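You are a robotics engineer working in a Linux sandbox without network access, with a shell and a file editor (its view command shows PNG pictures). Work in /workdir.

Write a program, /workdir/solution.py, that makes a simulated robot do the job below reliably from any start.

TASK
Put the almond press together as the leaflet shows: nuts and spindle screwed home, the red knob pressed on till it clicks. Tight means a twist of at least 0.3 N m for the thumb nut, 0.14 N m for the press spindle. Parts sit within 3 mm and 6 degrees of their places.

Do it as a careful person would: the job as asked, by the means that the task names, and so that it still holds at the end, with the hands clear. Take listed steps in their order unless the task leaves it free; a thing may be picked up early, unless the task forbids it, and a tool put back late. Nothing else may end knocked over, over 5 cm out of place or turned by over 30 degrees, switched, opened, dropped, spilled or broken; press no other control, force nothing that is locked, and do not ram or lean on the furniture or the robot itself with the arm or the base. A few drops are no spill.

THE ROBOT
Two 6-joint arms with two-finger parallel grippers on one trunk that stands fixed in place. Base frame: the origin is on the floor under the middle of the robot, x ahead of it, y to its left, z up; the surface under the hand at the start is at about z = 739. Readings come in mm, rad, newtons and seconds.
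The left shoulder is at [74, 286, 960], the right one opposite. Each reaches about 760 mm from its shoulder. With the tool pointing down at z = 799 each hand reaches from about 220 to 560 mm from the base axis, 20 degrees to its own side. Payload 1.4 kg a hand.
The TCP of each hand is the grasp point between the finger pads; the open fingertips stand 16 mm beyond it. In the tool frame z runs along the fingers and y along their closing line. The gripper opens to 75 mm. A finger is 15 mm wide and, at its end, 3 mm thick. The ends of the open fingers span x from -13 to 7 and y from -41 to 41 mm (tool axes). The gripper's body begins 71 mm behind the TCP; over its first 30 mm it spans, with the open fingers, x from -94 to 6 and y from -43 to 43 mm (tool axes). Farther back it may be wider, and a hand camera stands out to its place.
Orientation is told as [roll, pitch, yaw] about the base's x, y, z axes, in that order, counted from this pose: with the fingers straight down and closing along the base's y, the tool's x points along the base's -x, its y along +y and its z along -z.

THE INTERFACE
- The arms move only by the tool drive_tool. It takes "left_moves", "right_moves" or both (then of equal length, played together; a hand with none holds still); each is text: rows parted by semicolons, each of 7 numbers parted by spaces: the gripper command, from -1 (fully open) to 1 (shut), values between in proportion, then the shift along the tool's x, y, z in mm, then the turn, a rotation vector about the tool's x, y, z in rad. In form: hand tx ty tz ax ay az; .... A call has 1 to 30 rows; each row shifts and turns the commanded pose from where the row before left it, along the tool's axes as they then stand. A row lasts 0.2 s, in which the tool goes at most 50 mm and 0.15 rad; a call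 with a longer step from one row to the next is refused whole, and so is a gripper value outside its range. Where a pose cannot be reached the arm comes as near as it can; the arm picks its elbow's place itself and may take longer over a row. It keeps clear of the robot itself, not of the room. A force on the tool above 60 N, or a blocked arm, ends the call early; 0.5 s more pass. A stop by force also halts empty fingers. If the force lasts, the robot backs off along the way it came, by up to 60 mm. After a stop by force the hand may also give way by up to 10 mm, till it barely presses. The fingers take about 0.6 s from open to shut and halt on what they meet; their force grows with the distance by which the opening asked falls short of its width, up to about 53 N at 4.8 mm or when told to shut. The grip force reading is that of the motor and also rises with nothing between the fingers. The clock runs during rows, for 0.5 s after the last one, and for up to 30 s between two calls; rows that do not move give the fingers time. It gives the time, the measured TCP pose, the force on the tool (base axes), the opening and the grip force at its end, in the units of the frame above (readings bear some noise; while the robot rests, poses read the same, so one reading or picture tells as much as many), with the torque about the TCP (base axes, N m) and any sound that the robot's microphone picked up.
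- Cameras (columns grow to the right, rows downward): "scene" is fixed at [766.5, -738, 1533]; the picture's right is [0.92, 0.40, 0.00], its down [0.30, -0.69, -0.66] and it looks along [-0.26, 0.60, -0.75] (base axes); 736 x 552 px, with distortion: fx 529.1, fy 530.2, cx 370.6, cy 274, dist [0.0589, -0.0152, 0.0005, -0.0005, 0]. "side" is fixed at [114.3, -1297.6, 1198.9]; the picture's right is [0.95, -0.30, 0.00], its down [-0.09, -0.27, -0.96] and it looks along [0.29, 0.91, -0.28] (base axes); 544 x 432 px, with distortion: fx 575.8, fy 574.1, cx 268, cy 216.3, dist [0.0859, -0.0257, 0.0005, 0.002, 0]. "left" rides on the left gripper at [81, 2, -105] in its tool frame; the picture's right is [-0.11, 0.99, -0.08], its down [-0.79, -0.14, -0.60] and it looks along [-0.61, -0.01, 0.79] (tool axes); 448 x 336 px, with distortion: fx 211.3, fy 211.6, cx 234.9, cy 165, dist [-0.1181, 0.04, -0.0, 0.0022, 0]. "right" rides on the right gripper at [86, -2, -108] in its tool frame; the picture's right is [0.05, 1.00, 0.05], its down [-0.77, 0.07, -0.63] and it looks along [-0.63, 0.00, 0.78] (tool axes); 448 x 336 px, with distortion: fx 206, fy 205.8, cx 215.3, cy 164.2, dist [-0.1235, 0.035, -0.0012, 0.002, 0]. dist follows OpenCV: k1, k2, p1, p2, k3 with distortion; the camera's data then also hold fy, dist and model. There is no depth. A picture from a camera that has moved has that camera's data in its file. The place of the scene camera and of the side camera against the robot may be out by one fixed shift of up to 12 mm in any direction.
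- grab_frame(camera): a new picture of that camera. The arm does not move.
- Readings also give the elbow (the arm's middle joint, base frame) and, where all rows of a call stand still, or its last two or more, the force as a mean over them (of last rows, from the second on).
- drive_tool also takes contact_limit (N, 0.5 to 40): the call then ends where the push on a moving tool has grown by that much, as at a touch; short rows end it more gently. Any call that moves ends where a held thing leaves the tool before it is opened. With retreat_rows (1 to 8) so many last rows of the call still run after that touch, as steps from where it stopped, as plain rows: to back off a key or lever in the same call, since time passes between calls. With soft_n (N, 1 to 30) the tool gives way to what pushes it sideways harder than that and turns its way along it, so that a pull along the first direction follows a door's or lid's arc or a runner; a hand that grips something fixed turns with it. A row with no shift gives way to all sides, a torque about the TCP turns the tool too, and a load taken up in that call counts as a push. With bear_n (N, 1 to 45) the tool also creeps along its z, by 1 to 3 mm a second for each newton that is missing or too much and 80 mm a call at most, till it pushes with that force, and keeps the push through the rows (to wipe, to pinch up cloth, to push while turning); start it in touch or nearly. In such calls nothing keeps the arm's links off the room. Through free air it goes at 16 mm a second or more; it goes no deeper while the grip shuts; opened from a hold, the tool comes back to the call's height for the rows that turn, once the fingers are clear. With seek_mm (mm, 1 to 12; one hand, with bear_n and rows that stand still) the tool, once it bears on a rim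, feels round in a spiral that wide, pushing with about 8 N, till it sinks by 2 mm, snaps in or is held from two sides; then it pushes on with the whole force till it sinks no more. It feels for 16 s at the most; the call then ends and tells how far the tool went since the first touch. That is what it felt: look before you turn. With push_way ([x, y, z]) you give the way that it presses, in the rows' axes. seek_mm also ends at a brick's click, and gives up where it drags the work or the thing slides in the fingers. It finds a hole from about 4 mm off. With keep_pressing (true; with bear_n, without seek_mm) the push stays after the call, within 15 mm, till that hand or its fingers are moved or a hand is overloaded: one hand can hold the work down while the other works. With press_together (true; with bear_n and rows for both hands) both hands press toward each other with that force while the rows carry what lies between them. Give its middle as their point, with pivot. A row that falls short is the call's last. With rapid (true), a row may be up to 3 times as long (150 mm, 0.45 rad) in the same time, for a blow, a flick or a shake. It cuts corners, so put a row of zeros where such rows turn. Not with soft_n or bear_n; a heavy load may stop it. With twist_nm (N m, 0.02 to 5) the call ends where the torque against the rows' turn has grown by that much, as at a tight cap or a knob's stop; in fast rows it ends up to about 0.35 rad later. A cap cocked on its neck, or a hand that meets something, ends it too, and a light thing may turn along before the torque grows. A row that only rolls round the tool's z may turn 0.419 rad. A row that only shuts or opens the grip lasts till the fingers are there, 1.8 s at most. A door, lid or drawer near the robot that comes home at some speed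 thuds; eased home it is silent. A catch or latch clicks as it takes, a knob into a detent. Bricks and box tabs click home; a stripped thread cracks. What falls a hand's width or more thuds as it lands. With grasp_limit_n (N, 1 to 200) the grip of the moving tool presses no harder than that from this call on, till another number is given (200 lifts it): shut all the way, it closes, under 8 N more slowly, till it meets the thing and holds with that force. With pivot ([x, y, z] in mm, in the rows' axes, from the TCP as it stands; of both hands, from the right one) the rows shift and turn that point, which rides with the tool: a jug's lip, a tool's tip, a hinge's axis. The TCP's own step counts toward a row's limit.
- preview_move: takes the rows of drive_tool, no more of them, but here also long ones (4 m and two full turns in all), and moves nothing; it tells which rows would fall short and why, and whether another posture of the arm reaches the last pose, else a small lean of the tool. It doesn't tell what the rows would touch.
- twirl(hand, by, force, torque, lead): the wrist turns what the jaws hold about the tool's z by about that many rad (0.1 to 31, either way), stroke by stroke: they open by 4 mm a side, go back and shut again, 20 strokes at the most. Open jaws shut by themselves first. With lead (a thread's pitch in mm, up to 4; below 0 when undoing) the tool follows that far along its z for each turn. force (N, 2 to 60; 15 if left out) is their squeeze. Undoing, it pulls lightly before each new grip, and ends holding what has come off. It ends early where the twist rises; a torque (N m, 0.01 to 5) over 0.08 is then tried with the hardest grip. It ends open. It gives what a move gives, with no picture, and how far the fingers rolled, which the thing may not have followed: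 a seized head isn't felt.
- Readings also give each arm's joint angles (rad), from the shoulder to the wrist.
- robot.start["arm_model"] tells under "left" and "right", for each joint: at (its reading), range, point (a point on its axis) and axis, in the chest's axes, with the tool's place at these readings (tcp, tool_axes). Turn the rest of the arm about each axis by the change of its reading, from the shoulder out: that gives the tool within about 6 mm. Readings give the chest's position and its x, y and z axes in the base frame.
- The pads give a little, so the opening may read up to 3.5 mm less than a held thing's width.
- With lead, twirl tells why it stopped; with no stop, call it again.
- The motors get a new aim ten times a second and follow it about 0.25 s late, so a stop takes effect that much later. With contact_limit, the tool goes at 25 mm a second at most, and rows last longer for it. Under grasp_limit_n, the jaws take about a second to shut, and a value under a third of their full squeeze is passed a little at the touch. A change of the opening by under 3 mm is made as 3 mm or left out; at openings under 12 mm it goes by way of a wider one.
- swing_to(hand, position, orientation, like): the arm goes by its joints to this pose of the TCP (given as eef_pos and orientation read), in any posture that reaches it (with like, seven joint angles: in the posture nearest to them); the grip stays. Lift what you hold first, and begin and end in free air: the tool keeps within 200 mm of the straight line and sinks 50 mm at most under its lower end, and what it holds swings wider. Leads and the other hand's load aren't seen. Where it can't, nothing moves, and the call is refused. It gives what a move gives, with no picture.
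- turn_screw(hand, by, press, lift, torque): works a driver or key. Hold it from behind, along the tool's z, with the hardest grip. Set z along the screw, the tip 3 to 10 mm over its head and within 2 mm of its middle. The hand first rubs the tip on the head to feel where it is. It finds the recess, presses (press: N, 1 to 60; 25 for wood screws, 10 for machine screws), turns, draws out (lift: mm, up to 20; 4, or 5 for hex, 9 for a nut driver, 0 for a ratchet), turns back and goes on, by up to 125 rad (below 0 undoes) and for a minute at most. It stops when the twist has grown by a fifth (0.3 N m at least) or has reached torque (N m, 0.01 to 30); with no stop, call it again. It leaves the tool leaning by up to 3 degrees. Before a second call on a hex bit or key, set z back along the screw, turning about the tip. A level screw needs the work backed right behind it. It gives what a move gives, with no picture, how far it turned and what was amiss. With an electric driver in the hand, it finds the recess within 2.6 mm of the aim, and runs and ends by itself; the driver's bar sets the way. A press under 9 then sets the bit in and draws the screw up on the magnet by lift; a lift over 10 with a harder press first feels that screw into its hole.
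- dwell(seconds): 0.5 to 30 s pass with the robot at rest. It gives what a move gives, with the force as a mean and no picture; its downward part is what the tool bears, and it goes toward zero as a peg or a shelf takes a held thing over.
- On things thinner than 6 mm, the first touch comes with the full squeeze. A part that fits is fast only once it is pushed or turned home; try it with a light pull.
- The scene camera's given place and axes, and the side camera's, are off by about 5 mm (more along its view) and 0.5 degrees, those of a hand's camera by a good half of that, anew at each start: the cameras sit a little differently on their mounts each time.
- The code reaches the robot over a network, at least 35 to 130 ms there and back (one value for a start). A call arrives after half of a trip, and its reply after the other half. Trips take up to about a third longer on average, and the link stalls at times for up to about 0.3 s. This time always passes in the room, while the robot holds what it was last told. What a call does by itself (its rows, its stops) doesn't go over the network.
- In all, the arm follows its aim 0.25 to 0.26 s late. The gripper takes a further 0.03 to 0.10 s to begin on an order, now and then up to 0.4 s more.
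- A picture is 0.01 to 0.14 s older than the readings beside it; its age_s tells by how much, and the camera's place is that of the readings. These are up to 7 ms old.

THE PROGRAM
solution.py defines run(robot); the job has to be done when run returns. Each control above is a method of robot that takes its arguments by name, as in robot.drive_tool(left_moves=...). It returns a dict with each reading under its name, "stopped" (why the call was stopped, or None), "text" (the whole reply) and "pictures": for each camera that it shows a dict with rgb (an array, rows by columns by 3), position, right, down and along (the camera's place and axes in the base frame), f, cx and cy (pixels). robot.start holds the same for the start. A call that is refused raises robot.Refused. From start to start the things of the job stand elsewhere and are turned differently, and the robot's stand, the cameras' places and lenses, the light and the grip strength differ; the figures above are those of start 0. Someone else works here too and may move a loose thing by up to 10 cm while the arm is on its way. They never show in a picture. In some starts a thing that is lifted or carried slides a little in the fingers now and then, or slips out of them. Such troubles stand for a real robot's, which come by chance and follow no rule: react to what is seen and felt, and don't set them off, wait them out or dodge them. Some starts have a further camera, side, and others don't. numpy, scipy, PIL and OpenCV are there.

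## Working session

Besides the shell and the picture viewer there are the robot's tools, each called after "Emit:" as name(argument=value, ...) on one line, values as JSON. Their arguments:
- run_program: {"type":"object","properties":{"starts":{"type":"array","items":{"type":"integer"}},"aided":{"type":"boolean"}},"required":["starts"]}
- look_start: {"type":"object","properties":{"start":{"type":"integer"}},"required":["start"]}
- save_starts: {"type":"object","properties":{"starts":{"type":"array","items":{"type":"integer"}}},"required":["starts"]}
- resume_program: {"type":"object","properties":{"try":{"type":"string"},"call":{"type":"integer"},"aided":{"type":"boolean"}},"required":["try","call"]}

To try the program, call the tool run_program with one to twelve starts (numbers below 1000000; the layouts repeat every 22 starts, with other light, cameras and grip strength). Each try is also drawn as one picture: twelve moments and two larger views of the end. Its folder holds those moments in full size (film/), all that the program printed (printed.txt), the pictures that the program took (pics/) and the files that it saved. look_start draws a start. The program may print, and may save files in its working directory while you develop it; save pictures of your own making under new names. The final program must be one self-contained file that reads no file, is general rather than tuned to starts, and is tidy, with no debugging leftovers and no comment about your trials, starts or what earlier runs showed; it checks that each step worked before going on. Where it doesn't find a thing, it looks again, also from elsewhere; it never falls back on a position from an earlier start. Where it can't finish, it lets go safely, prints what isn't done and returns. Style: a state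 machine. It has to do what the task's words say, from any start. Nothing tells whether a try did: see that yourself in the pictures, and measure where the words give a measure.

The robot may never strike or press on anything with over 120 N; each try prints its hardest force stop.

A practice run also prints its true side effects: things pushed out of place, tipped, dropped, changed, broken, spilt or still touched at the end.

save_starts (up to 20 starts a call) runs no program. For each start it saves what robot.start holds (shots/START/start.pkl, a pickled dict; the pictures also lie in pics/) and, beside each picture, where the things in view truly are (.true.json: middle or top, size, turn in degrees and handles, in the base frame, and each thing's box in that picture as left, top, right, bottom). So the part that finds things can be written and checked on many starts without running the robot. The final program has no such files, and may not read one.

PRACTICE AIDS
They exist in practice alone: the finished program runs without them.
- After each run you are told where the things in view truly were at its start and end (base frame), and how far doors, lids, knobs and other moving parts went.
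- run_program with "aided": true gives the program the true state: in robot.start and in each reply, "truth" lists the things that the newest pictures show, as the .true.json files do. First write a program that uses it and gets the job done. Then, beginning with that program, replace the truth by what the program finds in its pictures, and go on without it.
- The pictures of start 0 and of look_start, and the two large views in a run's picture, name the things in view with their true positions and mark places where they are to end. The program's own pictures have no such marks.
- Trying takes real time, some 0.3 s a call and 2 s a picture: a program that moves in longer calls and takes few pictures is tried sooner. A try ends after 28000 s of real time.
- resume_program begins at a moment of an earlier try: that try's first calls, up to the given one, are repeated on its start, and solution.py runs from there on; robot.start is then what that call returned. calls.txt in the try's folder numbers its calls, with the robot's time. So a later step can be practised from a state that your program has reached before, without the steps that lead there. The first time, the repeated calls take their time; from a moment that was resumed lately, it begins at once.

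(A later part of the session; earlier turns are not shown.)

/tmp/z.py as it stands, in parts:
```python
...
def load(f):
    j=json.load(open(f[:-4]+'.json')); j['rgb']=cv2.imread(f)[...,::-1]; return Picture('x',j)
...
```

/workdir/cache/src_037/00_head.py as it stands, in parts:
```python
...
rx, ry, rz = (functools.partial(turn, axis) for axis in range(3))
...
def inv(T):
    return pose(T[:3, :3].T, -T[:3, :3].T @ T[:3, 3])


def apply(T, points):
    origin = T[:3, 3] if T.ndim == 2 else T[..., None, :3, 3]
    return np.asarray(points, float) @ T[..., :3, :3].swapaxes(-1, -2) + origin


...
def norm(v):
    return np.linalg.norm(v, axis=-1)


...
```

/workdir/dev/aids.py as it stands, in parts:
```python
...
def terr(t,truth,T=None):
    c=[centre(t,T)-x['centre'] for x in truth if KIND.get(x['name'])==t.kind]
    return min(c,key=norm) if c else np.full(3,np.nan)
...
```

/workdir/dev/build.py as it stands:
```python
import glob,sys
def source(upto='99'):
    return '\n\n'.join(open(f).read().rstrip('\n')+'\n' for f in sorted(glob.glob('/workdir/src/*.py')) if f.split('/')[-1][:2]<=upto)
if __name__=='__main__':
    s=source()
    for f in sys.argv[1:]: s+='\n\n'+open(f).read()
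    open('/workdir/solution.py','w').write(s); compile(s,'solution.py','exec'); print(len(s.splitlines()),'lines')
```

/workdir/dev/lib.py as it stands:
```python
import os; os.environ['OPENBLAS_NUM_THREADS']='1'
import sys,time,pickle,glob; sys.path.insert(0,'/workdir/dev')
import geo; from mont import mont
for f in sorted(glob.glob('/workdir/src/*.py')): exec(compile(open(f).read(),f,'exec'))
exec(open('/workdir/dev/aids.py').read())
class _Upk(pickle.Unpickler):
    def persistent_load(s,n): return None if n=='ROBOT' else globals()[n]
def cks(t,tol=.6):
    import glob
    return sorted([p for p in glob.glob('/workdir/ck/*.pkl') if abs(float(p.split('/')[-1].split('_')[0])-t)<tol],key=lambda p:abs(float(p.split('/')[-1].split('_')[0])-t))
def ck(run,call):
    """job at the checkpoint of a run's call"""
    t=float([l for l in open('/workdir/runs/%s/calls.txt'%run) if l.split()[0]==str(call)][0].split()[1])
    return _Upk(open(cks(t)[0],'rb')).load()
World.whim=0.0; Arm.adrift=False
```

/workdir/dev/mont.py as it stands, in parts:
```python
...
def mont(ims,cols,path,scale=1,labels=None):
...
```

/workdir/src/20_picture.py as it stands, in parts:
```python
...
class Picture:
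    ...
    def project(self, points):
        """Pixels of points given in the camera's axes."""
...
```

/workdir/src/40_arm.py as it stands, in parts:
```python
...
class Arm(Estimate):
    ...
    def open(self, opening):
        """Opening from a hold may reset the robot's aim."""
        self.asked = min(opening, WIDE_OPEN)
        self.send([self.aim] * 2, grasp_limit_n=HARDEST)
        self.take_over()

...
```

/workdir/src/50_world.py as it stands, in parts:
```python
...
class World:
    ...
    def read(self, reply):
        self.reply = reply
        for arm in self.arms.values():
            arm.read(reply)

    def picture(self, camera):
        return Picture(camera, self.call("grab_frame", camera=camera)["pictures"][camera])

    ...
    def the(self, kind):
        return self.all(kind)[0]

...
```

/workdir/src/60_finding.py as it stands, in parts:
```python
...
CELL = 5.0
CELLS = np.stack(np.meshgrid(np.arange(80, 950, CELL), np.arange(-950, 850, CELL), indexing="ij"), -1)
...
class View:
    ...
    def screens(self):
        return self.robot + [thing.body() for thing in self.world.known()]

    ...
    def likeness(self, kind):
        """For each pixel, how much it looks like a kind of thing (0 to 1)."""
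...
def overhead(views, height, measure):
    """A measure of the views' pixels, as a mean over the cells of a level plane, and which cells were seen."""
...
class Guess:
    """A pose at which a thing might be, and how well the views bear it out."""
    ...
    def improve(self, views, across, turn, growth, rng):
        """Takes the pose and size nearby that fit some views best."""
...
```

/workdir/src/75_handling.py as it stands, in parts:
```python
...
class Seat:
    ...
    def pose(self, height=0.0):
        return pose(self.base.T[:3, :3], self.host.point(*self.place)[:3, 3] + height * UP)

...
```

Emit:
run_program(starts=[168,341,342,343,344,345,346,347,348,349,350,351], aided=true)

```text
start 168: the program ran to its end; ended at 61 s after 35 calls; force stops 0; side effects: none; picture: runs/049_start168/film.png
truly, at the start (base frame, mm): press base middle [534.0, 154.0, 848.0], turned -102.0 degrees; catch cup middle [344.0, 265.0, 764.0], turned -4.0 degrees; cup strainer middle [406.0, 390.0, 758.0], turned -103.0 degrees; drip pan middle [512.0, 359.0, 757.0], turned -89.0 degrees; sieve plate middle [490.0, -233.0, 756.0], turned 52.0 degrees; pulp basket middle [434.0, 591.0, 775.0], turned 82.0 degrees; press ram middle [629.0, 406.0, 779.0], turned 148.0 degrees; thrust cap middle [402.0, -8.0, 752.0], turned -139.0 degrees; press yoke middle [511.0, -77.0, 756.0], turned 95.0 degrees; spacer tube middle [622.0, -52.0, 802.0], turned -106.0 degrees; spacer tube middle [607.0, -115.0, 802.0], turned 110.0 degrees; press spindle middle [688.0, 30.0, 757.0], turned -5.0 degrees; press knob middle [480.0, 452.0, 753.0], turned 101.0 degrees; thumb nut middle [514.0, -340.0, 754.0], turned 142.0 degrees; thumb nut middle [318.0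, -318.0, 754.0], turned -13.0 degrees
truly, at the end (base frame, mm): press base middle [534.0, 154.0, 848.0], turned -102.0 degrees; catch cup middle [344.0, 265.0, 764.0], turned -4.0 degrees; cup strainer middle [406.0, 390.0, 758.0], turned -103.0 degrees; drip pan middle [512.0, 359.0, 757.0], turned -89.0 degrees; sieve plate middle [490.0, -233.0, 756.0], turned 52.0 degrees; pulp basket middle [434.0, 591.0, 775.0], turned 82.0 degrees; press ram middle [629.0, 406.0, 779.0], turned 148.0 degrees; thrust cap middle [402.0, -8.0, 752.0], turned -139.0 degrees; press yoke middle [511.0, -77.0, 756.0], turned 95.0 degrees; spacer tube middle [622.0, -52.0, 802.0], turned -106.0 degrees; spacer tube middle [607.0, -115.0, 802.0], turned 110.0 degrees; press spindle middle [688.0, 30.0, 757.0], turned -5.0 degrees; press knob middle [480.0, 452.0, 753.0], turned 101.0 degrees; thumb nut middle [514.0, -340.0, 754.0], turned 142.0 degrees; thumb nut middle [318.0, -318.0, 754.0], turned -13.0 degrees

start 341: the program ran to its end; ended at 62 s after 35 calls; force stops 0; side effects: none; picture: runs/049_start341/film.png
truly, at the start (base frame, mm): press base middle [486.0, -118.0, 846.0], turned -83.0 degrees; catch cup middle [330.0, -133.0, 767.0], turned -158.0 degrees; cup strainer middle [658.0, -458.0, 761.0], turned 29.0 degrees; drip pan middle [540.0, 177.0, 760.0], turned 140.0 degrees; sieve plate middle [356.0, -475.0, 758.0], turned -16.0 degrees; pulp basket middle [544.0, 371.0, 777.0], turned 176.0 degrees; press ram middle [713.0, -124.0, 780.0], turned -141.0 degrees; thrust cap middle [467.0, -463.0, 755.0], turned 152.0 degrees; press yoke middle [558.0, -399.0, 758.0], turned -88.0 degrees; spacer tube middle [710.0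, -220.0, 802.0], turned -51.0 degrees; spacer tube middle [698.0, -280.0, 802.0], turned -171.0 degrees; press spindle middle [415.0, -399.0, 759.0], turned 178.0 degrees; press knob middle [349.0, 209.0, 756.0], turned 74.0 degrees; thumb nut middle [430.0, 11.0, 757.0], turned -27.0 degrees; thumb nut middle [322.0, -279.0, 757.0], turned -20.0 degrees
truly, at the end (base frame, mm): press base middle [486.0, -118.0, 846.0], turned -83.0 degrees; catch cup middle [330.0, -133.0, 767.0], turned -158.0 degrees; cup strainer middle [658.0, -458.0, 761.0], turned 29.0 degrees; drip pan middle [540.0, 177.0, 760.0], turned 140.0 degrees; sieve plate middle [356.0, -475.0, 758.0], turned -16.0 degrees; pulp basket middle [544.0, 371.0, 777.0], turned 176.0 degrees; press ram middle [713.0, -124.0, 780.0], turned -141.0 degrees; thrust cap middle [467.0, -463.0, 755.0], turned 152.0 degrees; press yoke middle [558.0, -399.0, 758.0], turned -88.0 degrees; spacer tube middle [710.0, -220.0, 802.0], turned -51.0 degrees; spacer tube middle [698.0, -280.0, 802.0], turned -171.0 degrees; press spindle middle [415.0, -399.0, 759.0], turned 178.0 degrees; press knob middle [349.0, 209.0, 756.0], turned 74.0 degrees; thumb nut middle [430.0, 11.0, 757.0], turned -27.0 degrees; thumb nut middle [322.0, -279.0, 757.0], turned -20.0 degrees

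start 342: the program ran to its end; ended at 60 s after 35 calls; force stops 0; side effects: none; picture: runs/049_start342/film.png
truly, at the start (base frame, mm): press base middle [478.0, 155.0, 841.0], turned -89.0 degrees; catch cup middle [535.0, 572.0, 760.0], turned -179.0 degrees; cup strainer middle [321.0, 157.0, 754.0], turned 180.0 degrees; drip pan middle [353.0, 306.0, 753.0], turned 84.0 degrees; sieve plate middle [657.0, 48.0, 752.0], turned 85.0 degrees; pulp basket middle [596.0, 470.0, 770.0], turned -153.0 degrees; press ram middle [529.0, 404.0, 774.0], turned 80.0 degrees; thrust cap middle [438.0, -314.0, 748.0], turned -44.0 degrees; press yoke middle [429.0, -161.0, 752.0], turned -11.0 degrees; spacer tube middle [585.0, -60.0, 796.0], turned -38.0 degrees; spacer tube middle [596.0, -121.0, 796.0], turned -88.0 degrees; press spindle middle [716.0, -59.0, 752.0], turned 142.0 degrees; press knob middle [338.0, 489.0, 749.0], turned 167.0 degrees; thumb nut middle [400.0, -74.0, 750.0], turned -26.0 degrees; thumb nut middle [306.0, 75.0, 750.0], turned 145.0 degrees; spindle holder middle [596.0, -121.0, 756.0], turned -80.0 degrees
truly, at the end (base frame, mm): press base middle [478.0, 155.0, 841.0], turned -89.0 degrees; catch cup middle [535.0, 572.0, 760.0], turned -179.0 degrees; cup strainer middle [321.0, 157.0, 754.0], turned 180.0 degrees; drip pan middle [353.0, 306.0, 753.0], turned 84.0 degrees; sieve plate middle [657.0, 48.0, 752.0], turned 85.0 degrees; pulp basket middle [596.0, 470.0, 770.0], turned -153.0 degrees; press ram middle [529.0, 404.0, 774.0], turned 80.0 degrees; thrust cap middle [438.0, -314.0, 748.0], turned -44.0 degrees; press yoke middle [429.0, -161.0, 752.0], turned -11.0 degrees; spacer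 tube middle [585.0, -60.0, 796.0], turned -38.0 degrees; spacer tube middle [596.0, -121.0, 796.0], turned -88.0 degrees; press spindle middle [716.0, -59.0, 752.0], turned 142.0 degrees; press knob middle [338.0, 489.0, 749.0], turned 167.0 degrees; thumb nut middle [400.0, -74.0, 750.0], turned -26.0 degrees; thumb nut middle [306.0, 75.0, 750.0], turned 145.0 degrees

start 343: the program ran to its end; ended at 63 s after 35 calls; force stops 0; side effects: none; picture: runs/049_start343/film.png
truly, at the start (base frame, mm): press base middle [516.0, 257.0, 841.0], turned 8.0 degrees; catch cup middle [258.0, 151.0, 759.0], turned 2.0 degrees; cup strainer middle [165.0, 466.0, 753.0], turned -96.0 degrees; drip pan middle [503.0, 455.0, 752.0], turned -122.0 degrees; sieve plate middle [516.0, -200.0, 750.0], turned -147.0 degrees; pulp basket middle [292.0, 511.0, 769.0], turned -119.0 degrees; press ram middle [283.0, 334.0, 773.0], turned 155.0 degrees; thrust cap middle [306.0, 249.0, 747.0], turned 7.0 degrees; press yoke middle [378.0, 118.0, 750.0], turned -92.0 degrees; spacer tube middle [627.0, 14.0, 796.0], turned -58.0 degrees; spacer tube middle [613.0, -47.0, 796.0], turned 98.0 degrees; press spindle middle [487.0, -106.0, 751.0], turned -78.0 degrees; press knob middle [389.0, 667.0, 748.0], turned 100.0 degrees; thumb nut middle [292.0, 93.0, 748.0], turned -61.0 degrees; thumb nut middle [307.0, -24.0, 748.0], turned 70.0 degrees; spindle holder middle [613.0, -47.0, 755.0], turned -104.0 degrees
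truly, at the end (base frame, mm): press base middle [516.0, 257.0, 841.0], turned 8.0 degrees; catch cup middle [258.0, 151.0, 759.0], turned 2.0 degrees; cup strainer middle [165.0, 466.0, 753.0], turned -96.0 degrees; drip pan middle [503.0, 455.0, 752.0], turned -122.0 degrees; sieve plate middle [516.0, -200.0, 750.0], turned -147.0 degrees; pulp basket middle [292.0, 511.0, 769.0], turned -119.0 degrees; press ram middle [283.0, 334.0, 773.0], turned 155.0 degrees; thrust cap middle [306.0, 249.0, 747.0], turned 7.0 degrees; press yoke middle [378.0, 118.0, 750.0], turned -92.0 degrees; spacer tube middle [627.0, 14.0, 796.0], turned -58.0 degrees; spacer tube middle [613.0, -47.0, 796.0], turned 98.0 degrees; press spindle middle [487.0, -106.0, 751.0], turned -78.0 degrees; press knob middle [389.0, 667.0, 748.0], turned 100.0 degrees; thumb nut middle [292.0, 93.0, 748.0], turned -61.0 degrees; thumb nut middle [307.0, -24.0, 748.0], turned 70.0 degrees

start 344: the program ran to its end; ended at 59 s after 35 calls; force stops 0; side effects: none; picture: runs/049_start344/film.png
truly, at the start (base frame, mm): press base middle [534.0, 154.0, 848.0], turned -102.0 degrees; catch cup middle [344.0, 265.0, 764.0], turned -4.0 degrees; cup strainer middle [406.0, 390.0, 758.0], turned -103.0 degrees; drip pan middle [512.0, 359.0, 757.0], turned -89.0 degrees; sieve plate middle [490.0, -233.0, 756.0], turned 52.0 degrees; pulp basket middle [434.0, 591.0, 775.0], turned 82.0 degrees; press ram middle [629.0, 406.0, 779.0], turned 148.0 degrees; thrust cap middle [402.0, -8.0, 752.0], turned -139.0 degrees; press yoke middle [511.0, -77.0, 756.0], turned 95.0 degrees; spacer tube middle [622.0, -52.0, 802.0], turned -106.0 degrees; spacer tube middle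 [607.0, -115.0, 802.0], turned 110.0 degrees; press spindle middle [678.0, 34.0, 757.0], turned 71.0 degrees; press knob middle [480.0, 452.0, 753.0], turned 101.0 degrees; thumb nut middle [514.0, -340.0, 754.0], turned 142.0 degrees; thumb nut middle [318.0, -318.0, 754.0], turned -13.0 degrees
truly, at the end (base frame, mm): press base middle [534.0, 154.0, 848.0], turned -102.0 degrees; catch cup middle [344.0, 265.0, 764.0], turned -4.0 degrees; cup strainer middle [406.0, 390.0, 758.0], turned -103.0 degrees; drip pan middle [512.0, 359.0, 757.0], turned -89.0 degrees; sieve plate middle [490.0, -233.0, 756.0], turned 52.0 degrees; pulp basket middle [434.0, 591.0, 775.0], turned 82.0 degrees; press ram middle [629.0, 406.0, 779.0], turned 148.0 degrees; thrust cap middle [402.0, -8.0, 752.0], turned -139.0 degrees; press yoke middle [511.0, -77.0, 756.0], turned 95.0 degrees; spacer tube middle [622.0, -52.0, 802.0], turned -106.0 degrees; spacer tube middle [607.0, -115.0, 802.0], turned 110.0 degrees; press spindle middle [678.0, 34.0, 757.0], turned 71.0 degrees; press knob middle [480.0, 452.0, 753.0], turned 101.0 degrees; thumb nut middle [514.0, -340.0, 754.0], turned 142.0 degrees; thumb nut middle [318.0, -318.0, 754.0], turned -13.0 degrees

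start 345: the program ran to its end; ended at 61 s after 35 calls; force stops 0; side effects: none; picture: runs/049_start345/film.png
truly, at the start (base frame, mm): press base middle [516.0, 100.0, 846.0], turned -53.0 degrees; catch cup middle [314.0, 319.0, 763.0], turned 91.0 degrees; cup strainer middle [593.0, 370.0, 757.0], turned 109.0 degrees; drip pan middle [455.0, 300.0, 756.0], turned -106.0 degrees; sieve plate middle [415.0, 653.0, 754.0], turned -51.0 degrees; pulp basket middle [342.0, 448.0, 773.0], turned -12.0 degrees; press ram middle [577.0, 533.0, 777.0], turned -74.0 degrees; thrust cap middle [303.0, 58.0, 751.0], turned -60.0 degrees; press yoke middle [727.0, -104.0, 754.0], turned -66.0 degrees; spacer tube middle [476.0, -86.0, 800.0], turned -79.0 degrees; spacer tube middle [524.0, -128.0, 800.0], turned 97.0 degrees; press spindle middle [391.0, -117.0, 755.0], turned 152.0 degrees; press knob middle [313.0, -215.0, 752.0], turned -78.0 degrees; thumb nut middle [345.0, 182.0, 752.0], turned 92.0 degrees; thumb nut middle [335.0, 261.0, 752.0], turned -54.0 degrees; spindle holder middle [524.0, -128.0, 759.0], turned -41.0 degrees
truly, at the end (base frame, mm): press base middle [516.0, 100.0, 846.0], turned -53.0 degrees; catch cup middle [314.0, 319.0, 763.0], turned 91.0 degrees; cup strainer middle [593.0, 370.0, 757.0], turned 109.0 degrees; drip pan middle [455.0, 300.0, 756.0], turned -106.0 degrees; sieve plate middle [415.0, 653.0, 754.0], turned -51.0 degrees; pulp basket middle [342.0, 448.0, 773.0], turned -12.0 degrees; press ram middle [577.0, 533.0, 777.0], turned -74.0 degrees; thrust cap middle [303.0, 58.0, 751.0], turned -60.0 degrees; press yoke middle [727.0, -104.0, 754.0], turned -66.0 degrees; spacer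 tube middle [476.0, -86.0, 800.0], turned -79.0 degrees; spacer tube middle [524.0, -128.0, 800.0], turned 97.0 degrees; press spindle middle [391.0, -117.0, 755.0], turned 152.0 degrees; press knob middle [313.0, -215.0, 752.0], turned -78.0 degrees; thumb nut middle [345.0, 182.0, 752.0], turned 92.0 degrees; thumb nut middle [335.0, 261.0, 752.0], turned -54.0 degrees; spindle holder middle [524.0, -128.0, 759.0], turned -41.0 degrees

start 346: the program ran to its end; ended at 62 s after 35 calls; force stops 0; side effects: none; picture: runs/049_start346/film.png
truly, at the start (base frame, mm): press base middle [533.0, -104.0, 843.0], turned -76.0 degrees; catch cup middle [339.0, -213.0, 762.0], turned -146.0 degrees; cup strainer middle [701.0, -493.0, 756.0], turned -57.0 degrees; drip pan middle [591.0, 132.0, 755.0], turned 168.0 degrees; sieve plate middle [429.0, -580.0, 754.0], turned 39.0 degrees; pulp basket middle [502.0, 282.0, 773.0], turned 153.0 degrees; press ram middle [340.0, -86.0, 776.0], turned -36.0 degrees; thrust cap middle [532.0, -548.0, 751.0], turned -59.0 degrees; press yoke middle [425.0, -329.0, 754.0], turned 144.0 degrees; spacer tube middle [548.0, -358.0, 799.0], turned 128.0 degrees; spacer tube middle [564.0, -417.0, 799.0], turned 51.0 degrees; press spindle middle [620.0, -274.0, 755.0], turned 47.0 degrees; press knob middle [301.0, 236.0, 752.0], turned -40.0 degrees; thumb nut middle [487.0, -503.0, 752.0], turned 7.0 degrees; thumb nut middle [387.0, 19.0, 752.0], turned 125.0 degrees; spindle holder middle [564.0, -417.0, 758.0], turned -75.0 degrees
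truly, at the end (base frame, mm): press base middle [533.0, -104.0, 843.0], turned -76.0 degrees; catch cup middle [339.0, -213.0, 762.0], turned -146.0 degrees; cup strainer middle [701.0, -493.0, 756.0], turned -57.0 degrees; drip pan middle [591.0, 132.0, 755.0], turned 168.0 degrees; sieve plate middle [429.0, -580.0, 754.0], turned 39.0 degrees; pulp basket middle [502.0, 282.0, 773.0], turned 153.0 degrees; press ram middle [340.0, -86.0, 776.0], turned -36.0 degrees; thrust cap middle [532.0, -548.0, 751.0], turned -59.0 degrees; press yoke middle [425.0, -329.0, 754.0], turned 144.0 degrees; spacer tube middle [548.0, -358.0, 799.0], turned 128.0 degrees; spacer tube middle [564.0, -417.0, 799.0], turned 51.0 degrees; press spindle middle [620.0, -274.0, 755.0], turned 47.0 degrees; press knob middle [301.0, 236.0, 752.0], turned -40.0 degrees; thumb nut middle [487.0, -503.0, 752.0], turned 7.0 degrees; thumb nut middle [387.0, 19.0, 752.0], turned 125.0 degrees; spindle holder middle [564.0, -417.0, 758.0], turned -75.0 degrees

start 347: the program ran to its end; ended at 61 s after 35 calls; force stops 0; side effects: none; picture: runs/049_start347/film.png
truly, at the start (base frame, mm): press base middle [516.0, 206.0, 843.0], turned -53.0 degrees; catch cup middle [302.0, 232.0, 758.0], turned 150.0 degrees; cup strainer middle [351.0, -60.0, 752.0], turned -147.0 degrees; drip pan middle [413.0, 437.0, 751.0], turned -82.0 degrees; sieve plate middle [514.0, 686.0, 750.0], turned -159.0 degrees; pulp basket middle [369.0, 591.0, 769.0], turned -61.0 degrees; press ram middle [583.0, 453.0, 773.0], turned 42.0 degrees; thrust cap middle [257.0, 451.0, 746.0], turned -14.0 degrees; press yoke middle [738.0, -28.0, 750.0], turned -69.0 degrees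; spacer tube middle [569.0, -33.0, 797.0], turned -84.0 degrees; spacer tube middle [586.0, -95.0, 797.0], turned -34.0 degrees; press spindle middle [410.0, -141.0, 751.0], turned -164.0 degrees; press knob middle [514.0, -305.0, 747.0], turned 3.0 degrees; thumb nut middle [346.0, 295.0, 748.0], turned -144.0 degrees; thumb nut middle [407.0, -25.0, 748.0], turned -60.0 degrees
truly, at the end (base frame, mm): press base middle [516.0, 206.0, 843.0], turned -53.0 degrees; catch cup middle [302.0, 232.0, 758.0], turned 150.0 degrees; cup strainer middle [351.0, -60.0, 752.0], turned -147.0 degrees; drip pan middle [413.0, 437.0, 751.0], turned -82.0 degrees; sieve plate middle [514.0, 686.0, 750.0], turned -159.0 degrees; pulp basket middle [369.0, 591.0, 769.0], turned -61.0 degrees; press ram middle [583.0, 453.0, 773.0], turned 42.0 degrees; thrust cap middle [257.0, 451.0, 746.0], turned -14.0 degrees; press yoke middle [738.0, -28.0, 750.0], turned -69.0 degrees; spacer tube middle [569.0, -33.0, 797.0], turned -84.0 degrees; spacer tube middle [586.0, -95.0, 797.0], turned -34.0 degrees; press spindle middle [410.0, -141.0, 751.0], turned -164.0 degrees; press knob middle [514.0, -305.0, 747.0], turned 3.0 degrees; thumb nut middle [346.0, 295.0, 748.0], turned -144.0 degrees; thumb nut middle [407.0, -25.0, 748.0], turned -60.0 degrees

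start 348: the program ran to its end; ended at 64 s after 35 calls; force stops 0; side effects: none; picture: runs/049_start348/film.png
truly, at the start (base frame, mm): press base middle [392.0, -71.0, 831.0], turned -172.0 degrees; catch cup middle [240.0, 127.0, 751.0], turned 77.0 degrees; cup strainer middle [234.0, -32.0, 745.0], turned 32.0 degrees; drip pan middle [572.0, 56.0, 744.0], turned -169.0 degrees; sieve plate middle [314.0, 350.0, 743.0], turned -144.0 degrees; pulp basket middle [345.0, -304.0, 761.0], turned 71.0 degrees; press ram middle [489.0, 181.0, 765.0], turned 21.0 degrees; thrust cap middle [527.0, -553.0, 740.0], turned 36.0 degrees; press yoke middle [414.0, -475.0, 743.0], turned 95.0 degrees; spacer tube middle [637.0, -384.0, 787.0], turned -27.0 degrees; spacer tube middle [631.0, -444.0, 787.0], turned 8.0 degrees; press spindle middle [354.0, -522.0, 744.0], turned -159.0 degrees; press knob middle [506.0, -321.0, 741.0], turned 103.0 degrees; thumb nut middle [477.0, -201.0, 741.0], turned 69.0 degrees; thumb nut middle [431.0, -604.0, 741.0], turned -147.0 degrees
truly, at the end (base frame, mm): press base middle [392.0, -71.0, 831.0], turned -172.0 degrees; catch cup middle [240.0, 127.0, 751.0], turned 77.0 degrees; cup strainer middle [234.0, -32.0, 745.0], turned 32.0 degrees; drip pan middle [572.0, 56.0, 744.0], turned -169.0 degrees; sieve plate middle [314.0, 350.0, 743.0], turned -144.0 degrees; pulp basket middle [345.0, -304.0, 761.0], turned 71.0 degrees; press ram middle [489.0, 181.0, 765.0], turned 21.0 degrees; thrust cap middle [527.0, -553.0, 740.0], turned 36.0 degrees; press yoke middle [414.0, -475.0, 743.0], turned 95.0 degrees; spacer tube middle [637.0, -384.0, 787.0], turned -27.0 degrees; spacer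 tube middle [631.0, -444.0, 787.0], turned 8.0 degrees; press spindle middle [354.0, -522.0, 744.0], turned -159.0 degrees; press knob middle [506.0, -321.0, 741.0], turned 103.0 degrees; thumb nut middle [477.0, -201.0, 741.0], turned 69.0 degrees; thumb nut middle [431.0, -604.0, 741.0], turned -147.0 degrees

start 349: the program ran to its end; ended at 62 s after 35 calls; force stops 0; side effects: none; picture: runs/049_start349/film.png
truly, at the start (base frame, mm): press base middle [554.0, 200.0, 842.0], turned -152.0 degrees; catch cup middle [220.0, 524.0, 762.0], turned 169.0 degrees; cup strainer middle [366.0, -254.0, 757.0], turned -105.0 degrees; drip pan middle [479.0, 436.0, 756.0], turned 145.0 degrees; sieve plate middle [353.0, 518.0, 754.0], turned -66.0 degrees; pulp basket middle [460.0, 658.0, 772.0], turned -73.0 degrees; press ram middle [383.0, 366.0, 776.0], turned 111.0 degrees; thrust cap middle [333.0, -65.0, 751.0], turned 154.0 degrees; press yoke middle [348.0, 64.0, 754.0], turned 117.0 degrees; spacer tube middle [543.0, 7.0, 798.0], turned -178.0 degrees; spacer tube middle [537.0, -53.0, 798.0], turned 19.0 degrees; press spindle middle [734.0, 27.0, 755.0], turned 59.0 degrees; press knob middle [349.0, 675.0, 752.0], turned -131.0 degrees; thumb nut middle [489.0, -294.0, 752.0], turned -127.0 degrees; thumb nut middle [395.0, -106.0, 752.0], turned -123.0 degrees; spindle holder middle [537.0, -53.0, 758.0], turned -96.0 degrees
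truly, at the end (base frame, mm): press base middle [554.0, 200.0, 842.0], turned -152.0 degrees; catch cup middle [220.0, 524.0, 762.0], turned 169.0 degrees; cup strainer middle [366.0, -254.0, 757.0], turned -105.0 degrees; drip pan middle [479.0, 436.0, 756.0], turned 145.0 degrees; sieve plate middle [353.0, 518.0, 754.0], turned -66.0 degrees; pulp basket middle [460.0, 658.0, 772.0], turned -73.0 degrees; press ram middle [383.0, 366.0, 776.0], turned 111.0 degrees; thrust cap middle [333.0, -65.0, 751.0], turned 154.0 degrees; press yoke middle [348.0, 64.0, 754.0], turned 117.0 degrees; spacer tube middle [543.0, 7.0, 798.0], turned -178.0 degrees; spacer tube middle [537.0, -53.0, 798.0], turned 19.0 degrees; press spindle middle [734.0, 27.0, 755.0], turned 59.0 degrees; press knob middle [349.0, 675.0, 752.0], turned -131.0 degrees; thumb nut middle [489.0, -294.0, 752.0], turned -127.0 degrees; thumb nut middle [395.0, -106.0, 752.0], turned -123.0 degrees

start 350: the program ran to its end; ended at 63 s after 35 calls; force stops 0; side effects: none; picture: runs/049_start350/film.png
truly, at the start (base frame, mm): press base middle [391.0, -140.0, 829.0], turned 2.0 degrees; catch cup middle [378.0, 227.0, 751.0], turned 126.0 degrees; cup strainer middle [517.0, -554.0, 745.0], turned 97.0 degrees; drip pan middle [438.0, 92.0, 744.0], turned -63.0 degrees; sieve plate middle [419.0, -420.0, 743.0], turned -142.0 degrees; pulp basket middle [526.0, 237.0, 761.0], turned 18.0 degrees; press ram middle [658.0, -56.0, 764.0], turned 45.0 degrees; thrust cap middle [648.0, -134.0, 739.0], turned -72.0 degrees; press yoke middle [506.0, -395.0, 743.0], turned -71.0 degrees; spacer tube middle [577.0, -356.0, 786.0], turned -81.0 degrees; spacer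 tube middle [615.0, -402.0, 786.0], turned -26.0 degrees; press spindle middle [420.0, -316.0, 743.0], turned -113.0 degrees; press knob middle [280.0, 342.0, 740.0], turned 125.0 degrees; thumb nut middle [568.0, -262.0, 741.0], turned 50.0 degrees; thumb nut middle [265.0, 203.0, 741.0], turned 84.0 degrees
truly, at the end (base frame, mm): press base middle [391.0, -140.0, 829.0], turned 2.0 degrees; catch cup middle [378.0, 227.0, 751.0], turned 126.0 degrees; cup strainer middle [517.0, -554.0, 745.0], turned 97.0 degrees; drip pan middle [438.0, 92.0, 744.0], turned -63.0 degrees; sieve plate middle [419.0, -420.0, 743.0], turned -142.0 degrees; pulp basket middle [526.0, 237.0, 761.0], turned 18.0 degrees; press ram middle [658.0, -56.0, 764.0], turned 45.0 degrees; thrust cap middle [648.0, -134.0, 739.0], turned -72.0 degrees; press yoke middle [506.0, -395.0, 743.0], turned -71.0 degrees; spacer tube middle [577.0, -356.0, 786.0], turned -81.0 degrees; spacer tube middle [615.0, -402.0, 786.0], turned -26.0 degrees; press spindle middle [420.0, -316.0, 743.0], turned -113.0 degrees; press knob middle [280.0, 342.0, 740.0], turned 125.0 degrees; thumb nut middle [568.0, -262.0, 741.0], turned 50.0 degrees; thumb nut middle [265.0, 203.0, 741.0], turned 84.0 degrees

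start 351: the program ran to its end; ended at 62 s after 35 calls; force stops 0; side effects: none; picture: runs/049_start351/film.png
truly, at the start (base frame, mm): press base middle [425.0, -206.0, 836.0], turned 87.0 degrees; catch cup middle [276.0, -222.0, 752.0], turned -51.0 degrees; cup strainer middle [305.0, -622.0, 746.0], turned 78.0 degrees; drip pan middle [592.0, 107.0, 745.0], turned 17.0 degrees; sieve plate middle [372.0, -513.0, 743.0], turned -85.0 degrees; pulp basket middle [518.0, -16.0, 763.0], turned 7.0 degrees; press ram middle [325.0, 219.0, 767.0], turned 167.0 degrees; thrust cap middle [438.0, -379.0, 740.0], turned -116.0 degrees; press yoke middle [478.0, -555.0, 743.0], turned 76.0 degrees; spacer tube middle [583.0, -439.0, 790.0], turned 29.0 degrees; spacer tube middle [563.0, -500.0, 790.0], turned -146.0 degrees; press spindle middle [622.0, -217.0, 744.0], turned 156.0 degrees; press knob middle [449.0, 199.0, 741.0], turned -135.0 degrees; thumb nut middle [297.0, 31.0, 741.0], turned 97.0 degrees; thumb nut middle [488.0, -759.0, 741.0], turned -34.0 degrees; spindle holder middle [563.0, -500.0, 748.0], turned -108.0 degrees
truly, at the end (base frame, mm): press base middle [425.0, -206.0, 836.0], turned 87.0 degrees; catch cup middle [276.0, -222.0, 752.0], turned -51.0 degrees; cup strainer middle [305.0, -622.0, 746.0], turned 78.0 degrees; drip pan middle [592.0, 107.0, 745.0], turned 17.0 degrees; sieve plate middle [372.0, -513.0, 743.0], turned -85.0 degrees; pulp basket middle [518.0, -16.0, 763.0], turned 7.0 degrees; press ram middle [325.0, 219.0, 767.0], turned 167.0 degrees; thrust cap middle [438.0, -379.0, 740.0], turned -116.0 degrees; press yoke middle [478.0, -555.0, 743.0], turned 76.0 degrees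; spacer tube middle [583.0, -439.0, 790.0], turned 29.0 degrees; spacer tube middle [563.0, -500.0, 790.0], turned -146.0 degrees; press spindle middle [622.0, -217.0, 744.0], turned 156.0 degrees; press knob middle [449.0, 199.0, 741.0], turned -135.0 degrees; thumb nut middle [297.0, 31.0, 741.0], turned 97.0 degrees; thumb nut middle [488.0, -759.0, 741.0], turned -34.0 degrees
```

```bash
cd /workdir; python3 dev/build.py; cat dev/both.sh; (python3 dev/t_find.py 168 341 342 343 344 345 > /tmp/a.txt &  python3 dev/t_find.py 346 347 348 349 350 351 > /tmp/b.txt; wait); cat /tmp/a.txt /tmp/b.txt; cat dev/t_see.py
```

```text
2743 lines
#!/bin/bash
("$@" 116 124 118 119 114 91 94 95 96 104 107 160 330 331 332 333 334 0 1 2 3 4 5 6 7 8 > /tmp/a.txt 2>&1 &  "$@" 125 127 122 110 112 115 117 126 166 335 336 337 338 339 340 9 10 11 12 13 14 15 16 17 18 19 > /tmp/b.txt 2>&1; wait); cat /tmp/a.txt /tmp/b.txt
168 32s ds -0.001 z -2.7 err [1. 1.] [45.3 56.6] leaf [nan nan] 0.93 0.60 missing ['base'] wrong ['spindle'] top 1 285 795
341 23s ds 0.007 z -4.4 err [-3.  4.] [0.8 1.1] leaf [nan nan] 0.99 0.50 missing [] wrong [] top 1 260 530
342 27s ds 0.004 z -2.5 err [-1.  0.] [0.8 1. ] leaf [nan nan] 1.03 0.49 missing [] wrong [] top 7 280 755
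343 28s ds 0.000 z -4.3 err [-3.  2.] [0.9 0.9] leaf [nan nan] 1.00 0.53 missing [] wrong [] top 12 225 775
344 22s ds 0.006 z -6.2 err [ 5. -0.] [0.9 2.4] leaf [nan nan] 0.94 0.56 missing [] wrong [] top 2 290 785
345 23s ds 0.010 z -3.3 err [-7.  5.] [1.9 3.1] leaf [nan nan] 0.91 0.44 missing [] wrong [] top 7 235 745
346 24s ds 0.008 z -6.4 err [-4. -5.] [1. 2.] leaf [nan nan] 0.93 0.55 missing [] wrong [] top 9 245 395
347 22s ds -0.001 z -0.7 err [2. 0.] [1.3 1.2] leaf [nan nan] 0.93 0.60 missing [] wrong [] top 11 280 775
348 23s ds 0.004 z -0.7 err [ 1. -1.] [0.4 0.7] leaf [0. 5.] 1.02 0.54 missing [] wrong [] top 13 175 375
349 21s ds 0.004 z -2.2 err [-1.  4.] [2.5 2.1] leaf [nan nan] 0.93 0.61 missing [] wrong [] top 10 250 765
350 25s ds 0.001 z -0.2 err [-5. -1.] [0.9 1.6] leaf [-12.  11.] 1.00 0.58 missing [] wrong [] top 8 220 450
351 27s ds 0.004 z -2.3 err [ 4. -5.] [0.8 2.9] leaf [nan nan] 0.97 0.54 missing [] wrong [] top 0 245 390
"""t_see.py START KIND: guesses, crops and oddness map for a kind"""
exec(open('/workdir/dev/lib.py').read())
i,kind=sys.argv[1:3]
for o in pickle.load(open(f'/workdir/cache/o{i}.pkl','rb')):
    if o[0]==kind: print(o[:4],[tuple(round(float(x),2) for x in g[:3]) for g in o[4][:5]])
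w,V,TH=pickle.load(open(f'/workdir/cache/d{i}.pkl','rb'))
P=[t for t in TH if KIND.get(t['name'])==kind][0]['centre'] if len(sys.argv)<4 else eval(sys.argv[3]); print(P)
ims=[];names=[]
for v in V:
    w.read(v.reply)
    uv=v.picture.project(apply(inv(v.camera),np.array([P],float)))[0]
    if not v.picture.within(uv,0): continue
    im=overlay(w,v.picture); k=im.shape[0]/v.picture.size[1]
    im=cv2.copyMakeBorder(im,150,150,150,150,cv2.BORDER_CONSTANT); u,vv=(uv*k).astype(int)+150
    ims.append(im[vv-100:vv+100,u-100:u+100].copy()); names.append(v.picture.camera+str(V.index(v)))
mont(ims,7,'/workdir/v/a.png',1.0,names)
```

```bash
cd /workdir; cat > /tmp/t.py <<'E'
exec(open('/workdir/dev/lib.py').read())
for o in pickle.load(open('/workdir/cache/o168.pkl','rb')):
    if o[0] in('base','spindle'): print(o[:4],[tuple(round(float(x),2) for x in g[:3]) for g in o[4][:5]])
# distribution of true base merits on all
for f in sorted(glob.glob('/workdir/cache/o*.pkl')):
    O=[o for o in pickle.load(open(f,'rb')) if o[0]=='base']
    print(f.split('/')[-1],[(o[1],o[3],[tuple(round(float(x),2) for x in g[:3]) for g in o[4][:1]]) for o in O])
E
python3 /tmp/t.py | cut -c1-200
```

```text
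('base', 0.42, 3, False) [(4.51, 0.06, 0.14), (259.17, -0.1, 0.18), (307.34, -0.11, 0.19), (210.49, -0.12, 0.18), (263.15, -0.12, 0.18)]
('base', 0.36, 13, False) [(248.49, -0.11, 0.17), (261.6, -0.14, 0.19), (270.3, -0.15, 0.14), (299.0, -0.16, 0.18), (266.08, -0.16, 0.19)]
('spindle', 0.36, 13, True) [(297.17, 0.3, 0.26), (827.11, 0.28, 0.23), (2.91, 0.25, 0.25), (1.38, 0.22, 0.25), (618.42, 0.04, 0.22)]
('base', 0.26, 13, False) [(69.63, 0.08, 0.15), (69.41, -0.04, 0.13), (70.98, -0.07, 0.14), (95.46, -0.13, 0.15), (61.77, -0.18, 0.13)]
o0.pkl [(0.42, True, [(16.95, 0.29, 0.45)])]
o1.pkl [(0.42, True, [(9.82, 0.32, 0.19)])]
o10.pkl [(0.42, True, [(9.65, 0.46, 0.22)])]
o104.pkl [(0.42, True, [(9.61, 0.4, 0.3)])]
o107.pkl [(0.42, True, [(2.44, 0.45, 0.44)])]
o11.pkl [(0.42, True, [(6.38, 0.43, 0.28)])]
o110.pkl [(0.42, True, [(13.22, 0.38, 0.51)])]
o112.pkl [(0.42, True, [(16.03, 0.33, 0.41)])]
o114.pkl [(0.42, True, [(7.49, 0.34, 0.43)])]
o115.pkl [(0.42, True, [(11.64, 0.28, 0.38)])]
o116.pkl [(0.42, True, [(5.5, 0.43, 0.25)])]
o117.pkl [(0.42, False, [(9.16, 0.21, 0.43)]), (0.36, True, [(2.0, 0.41, 0.32)])]
o118.pkl [(0.42, True, [(13.29, 0.37, 0.31)])]
o119.pkl [(0.42, False, [(1.06, 0.21, 0.42)]), (0.36, True, [(6.33, 0.33, 0.33)])]
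o12.pkl [(0.42, False, [(13.68, 0.25, 0.24)]), (0.36, True, [(3.11, 0.27, 0.2)])]
o122.pkl [(0.42, True, [(1.64, 0.35, 0.26)])]
o124.pkl [(0.42, True, [(2.75, 0.29, 0.34)])]
o125.pkl [(0.42, False, [(17.69, 0.21, 0.21)]), (0.36, True, [(3.2, 0.37, 0.19)])]
o126.pkl [(0.42, True, [(18.15, 0.39, 0.33)])]
o127.pkl [(0.42, False, [(8.36, 0.29, 0.21)]), (0.36, False, [(10.12, 0.1, 0.18)]), (0.26, True, [(5.49, 0.39, 0.18)])]
o13.pkl [(0.42, True, [(16.75, 0.35, 0.29)])]
o14.pkl [(0.42, False, [(27.64, 0.17, 0.23)]), (0.36, True, [(5.5, 0.36, 0.19)])]
o15.pkl [(0.42, True, [(7.01, 0.33, 0.25)])]
o16.pkl [(0.42, True, [(3.82, 0.43, 0.35)])]
o160.pkl [(0.42, True, [(4.59, 0.42, 0.29)])]
o166.pkl [(0.42, True, [(3.3, 0.36, 0.22)])]
o168.pkl [(0.42, False, [(4.51, 0.06, 0.14)]), (0.36, False, [(248.49, -0.11, 0.17)]), (0.26, False, [(69.63, 0.08, 0.15)])]
o17.pkl [(0.42, False, [(6.16, 0.3, 0.21)]), (0.36, False, [(340.08, -0.12, 0.2)]), (0.26, True, [(5.63, 0.39, 0.18)])]
o18.pkl [(0.42, True, [(6.26, 0.29, 0.51)])]
o19.pkl [(0.42, True, [(49.61, 0.34, 0.29)])]
o2.pkl [(0.42, True, [(11.33, 0.34, 0.46)])]
o3.pkl [(0.42, True, [(20.57, 0.31, 0.41)])]
o330.pkl [(0.42, False, [(6.71, 0.27, 0.19)]), (0.36, True, [(3.07, 0.32, 0.26)])]
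o331.pkl [(0.42, True, [(30.06, 0.36, 0.43)])]
o332.pkl [(0.42, True, [(20.29, 0.37, 0.48)])]
o333.pkl [(0.42, True, [(9.46, 0.31, 0.37)])]
o334.pkl [(0.42, True, [(2.49, 0.37, 0.34)])]
o335.pkl [(0.42, True, [(15.25, 0.34, 0.27)])]
o336.pkl [(0.42, False, [(8.28, 0.25, 0.29)]), (0.36, True, [(5.19, 0.38, 0.32)])]
o337.pkl [(0.42, False, [(3.54, 0.17, 0.24)]), (0.36, True, [(0.06, 0.4, 0.27)])]
o338.pkl [(0.42, False, [(6.89, 0.28, 0.28)]), (0.36, True, [(0.39, 0.29, 0.26)])]
o339.pkl [(0.42, False, [(11.44, 0.25, 0.22)]), (0.36, True, [(8.44, 0.33, 0.23)])]
o340.pkl [(0.42, True, [(23.08, 0.37, 0.36)])]
o341.pkl [(0.42, True, [(20.37, 0.43, 0.23)])]
o342.pkl [(0.42, True, [(10.92, 0.43, 0.38)])]
o343.pkl [(0.42, True, [(13.44, 0.33, 0.3)])]
o344.pkl [(0.42, True, [(10.44, 0.3, 0.26)])]
o345.pkl [(0.42, True, [(25.86, 0.36, 0.28)])]
o346.pkl [(0.42, True, [(13.3, 0.37, 0.3)])]
o347.pkl [(0.42, True, [(6.54, 0.42, 0.31)])]
o348.pkl [(0.42, True, [(9.23, 0.32, 0.39)])]
o349.pkl [(0.42, True, [(24.81, 0.38, 0.39)])]
o350.pkl [(0.42, False, [(19.79, 0.25, 0.36)]), (0.36, True, [(5.85, 0.41, 0.39)])]
o351.pkl [(0.42, True, [(9.32, 0.33, 0.42)])]
o4.pkl [(0.42, True, [(1.72, 0.39, 0.34)])]
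o5.pkl [(0.42, True, [(10.75, 0.32, 0.2)])]
o6.pkl [(0.42, True, [(31.62, 0.28, 0.32)])]
o7.pkl [(0.42, True, [(18.6, 0.33, 0.34)])]
o8.pkl [(0.42, True, [(19.37, 0.4, 0.46)])]
o9.pkl [(0.42, False, [(37.32, 0.07, 0.19)]), (0.36, True, [(12.6, 0.34, 0.28)])]
o91.pkl [(0.42, True, [(7.23, 0.41, 0.27)])]
o94.pkl [(0.42, True, [(8.72, 0.4, 0.31)])]
o95.pkl [(0.42, False, [(6.57, 0.16, 0.43)]), (0.36, True, [(4.38, 0.34, 0.31)])]
o96.pkl [(0.42, False, [(15.16, 0.3, 0.18)]), (0.36, True, [(4.37, 0.33, 0.32)])]
```

```bash
cd /workdir; cat dev/aids.py | head -40; cat > dev/t_base.py <<'E'
exec(open('/workdir/dev/lib.py').read())
ims=[];names=[]
for i in sys.argv[1:]:
    w,V,TH=pickle.load(open(f'/workdir/cache/d{i}.pkl','rb'))
    b=w.the('base'); b.found=False
    t=[t for t in TH if t['name']=='press base'][0]
    if norm(terr(w.the('spindle'),TH))>30: w.the('spindle').found=False
    V=[v for v in V if v.picture.camera!='side']
    for v in V: v.known=v.screens()
    T=pose(rz(np.radians(t['yaw'])),[*t['centre'][:2],w.level])
    print(i,[(v.picture.camera[0],round(Guess(b,T,[v]).improve([v],4,0.02,0,w.rng).merit,2)) for v in V])
    for vs,nm in ((V,'all'),([v for v in V if v.picture.camera=='scene'],'scene')):
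        like,seen=overhead(vs,30,lambda v:v.likeness('base'))
        im=np.dstack([like*255]*3).astype(np.uint8); im[~seen]=(0,0,90)
        c=((np.array(t['centre'][:2])-CELLS[0,0])/CELL).astype(int); cv2.circle(im,(int(c[1]),int(c[0])),2,(255,0,0),-1)
        ims.append(im[::-1,::-1].copy()); names.append(i+nm)
    v=V[0]; uv=v.picture.project(apply(inv(v.camera),apply(T,[[0,30,70]]))).astype(int)[0]; print('tone',v.tones[uv[1]-8:uv[1]+8,uv[0]-8:uv[0]+8].mean((0,1)))
mont(ims,4,'/workdir/v/a.png',1.0,names)
E
python3 dev/t_base.py 168 127 125 96 330 344
```

```text
np.set_printoptions(precision=2,suppress=True,linewidth=200)
KIND={'press base':'base','catch cup':'cup','cup strainer':'strainer','drip pan':'pan','sieve plate':'sieve','pulp basket':'basket','press ram':'ram','thrust cap':'cap','press yoke':'yoke','spacer tube':'tube','press spindle':'spindle','press knob':'knob','thumb nut':'nut','spindle holder':'holder','almond press leaflet':'leaflet'}
HEIGHT=dict(base=200,cup=36.7,strainer=24.9,pan=23,sieve=20.2,basket=57.6,ram=65.3,cap=13.4,yoke=20.2,tube=100.7,spindle=79.7,knob=15.3,nut=16.3,holder=28.8,leaflet=266)
def centre(t,T=None): return apply(t.T if T is None else T,t.scale.value*[0,dict(pan=-19.7,leaflet=96).get(t.kind,0),HEIGHT[t.kind]/2])
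def terr(t,truth,T=None):
    c=[centre(t,T)-x['centre'] for x in truth if KIND.get(x['name'])==t.kind]
    return min(c,key=norm) if c else np.full(3,np.nan)
def overlay(w,pic,z=2,things=None):
    im=cv2.resize(np.clip(pic.rgb-12,0,255).astype('uint8'),None,fx=z,fy=z,interpolation=cv2.INTER_CUBIC)
    for s in w.sightings(pic,(things or w.known())+[Finger(a,s) for a in w.arms.values() for s in(-1,1)]):
        o=s.outline; off,cl=o.match(2)
        for u,f,c in zip(o.pixels,off,cl): cv2.circle(im,tuple(np.rint(((u+.5)*z-.5)*16).astype(int)),10,(0,255,255) if abs(f)<1.2 and c>.25 else (255,0,255),-1,cv2.LINE_AA,4)
    return im
168 [('s', np.float64(0.22)), ('l', np.float64(0.27)), ('l', np.float64(0.31)), ('l', np.float64(0.3)), ('l', np.float64(0.29)), ('l', np.float64(0.3)), ('s', np.float64(0.24)), ('r', np.float64(0.24)), ('r', 0.0), ('r', 0.0), ('r', np.float64(0.24)), ('r', np.float64(0.15)), ('s', np.float64(0.23))]
tone [-0.33  0.59  0.34]
127 [('s', np.float64(0.35)), ('l', np.float64(0.3)), ('l', np.float64(0.37)), ('l', np.float64(0.34)), ('l', np.float64(0.34)), ('l', np.float64(0.35)), ('r', np.float64(0.28)), ('r', 0.0), ('r', 0.0), ('r', np.float64(0.27)), ('r', np.float64(0.22)), ('s', np.float64(0.37))]
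tone [-0.32  0.37  0.5 ]
125 [('s', np.float64(0.33)), ('l', np.float64(0.28)), ('l', np.float64(0.24)), ('l', np.float64(0.26)), ('l', np.float64(0.33)), ('l', np.float64(0.29)), ('r', np.float64(0.2)), ('r', 0.0), ('r', 0.0), ('r', np.float64(0.33)), ('r', np.float64(0.12)), ('s', np.float64(0.33))]
tone [-0.52  0.28  0.51]
96 [('s', np.float64(0.29)), ('l', np.float64(0.21)), ('l', np.float64(0.28)), ('l', np.float64(0.31)), ('l', np.float64(0.29)), ('l', np.float64(0.3)), ('r', np.float64(0.19)), ('r', 0.0), ('r', np.float64(0.01)), ('r', np.float64(0.25)), ('r', np.float64(0.14)), ('s', np.float64(0.28))]
tone [-0.41  0.27  0.49]
330 [('s', np.float64(0.26)), ('l', np.float64(0.22)), ('l', 0.0), ('l', 0.0), ('l', np.float64(0.25)), ('l', np.float64(0.16)), ('r', np.float64(0.33)), ('r', np.float64(0.35)), ('r', np.float64(0.31)), ('r', np.float64(0.41)), ('r', np.float64(0.35)), ('s', np.float64(0.24))]
tone [-0.17  0.31  0.2 ]
344 [('s', np.float64(0.38)), ('l', np.float64(0.33)), ('l', np.float64(0.39)), ('l', np.float64(0.38)), ('l', np.float64(0.38)), ('l', np.float64(0.38)), ('s', np.float64(0.39)), ('r', np.float64(0.28)), ('r', 0.0), ('r', 0.0), ('r', np.float64(0.31)), ('r', np.float64(0.26)), ('s', np.float64(0.38))]
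tone [-0.59  0.51  0.78]
```

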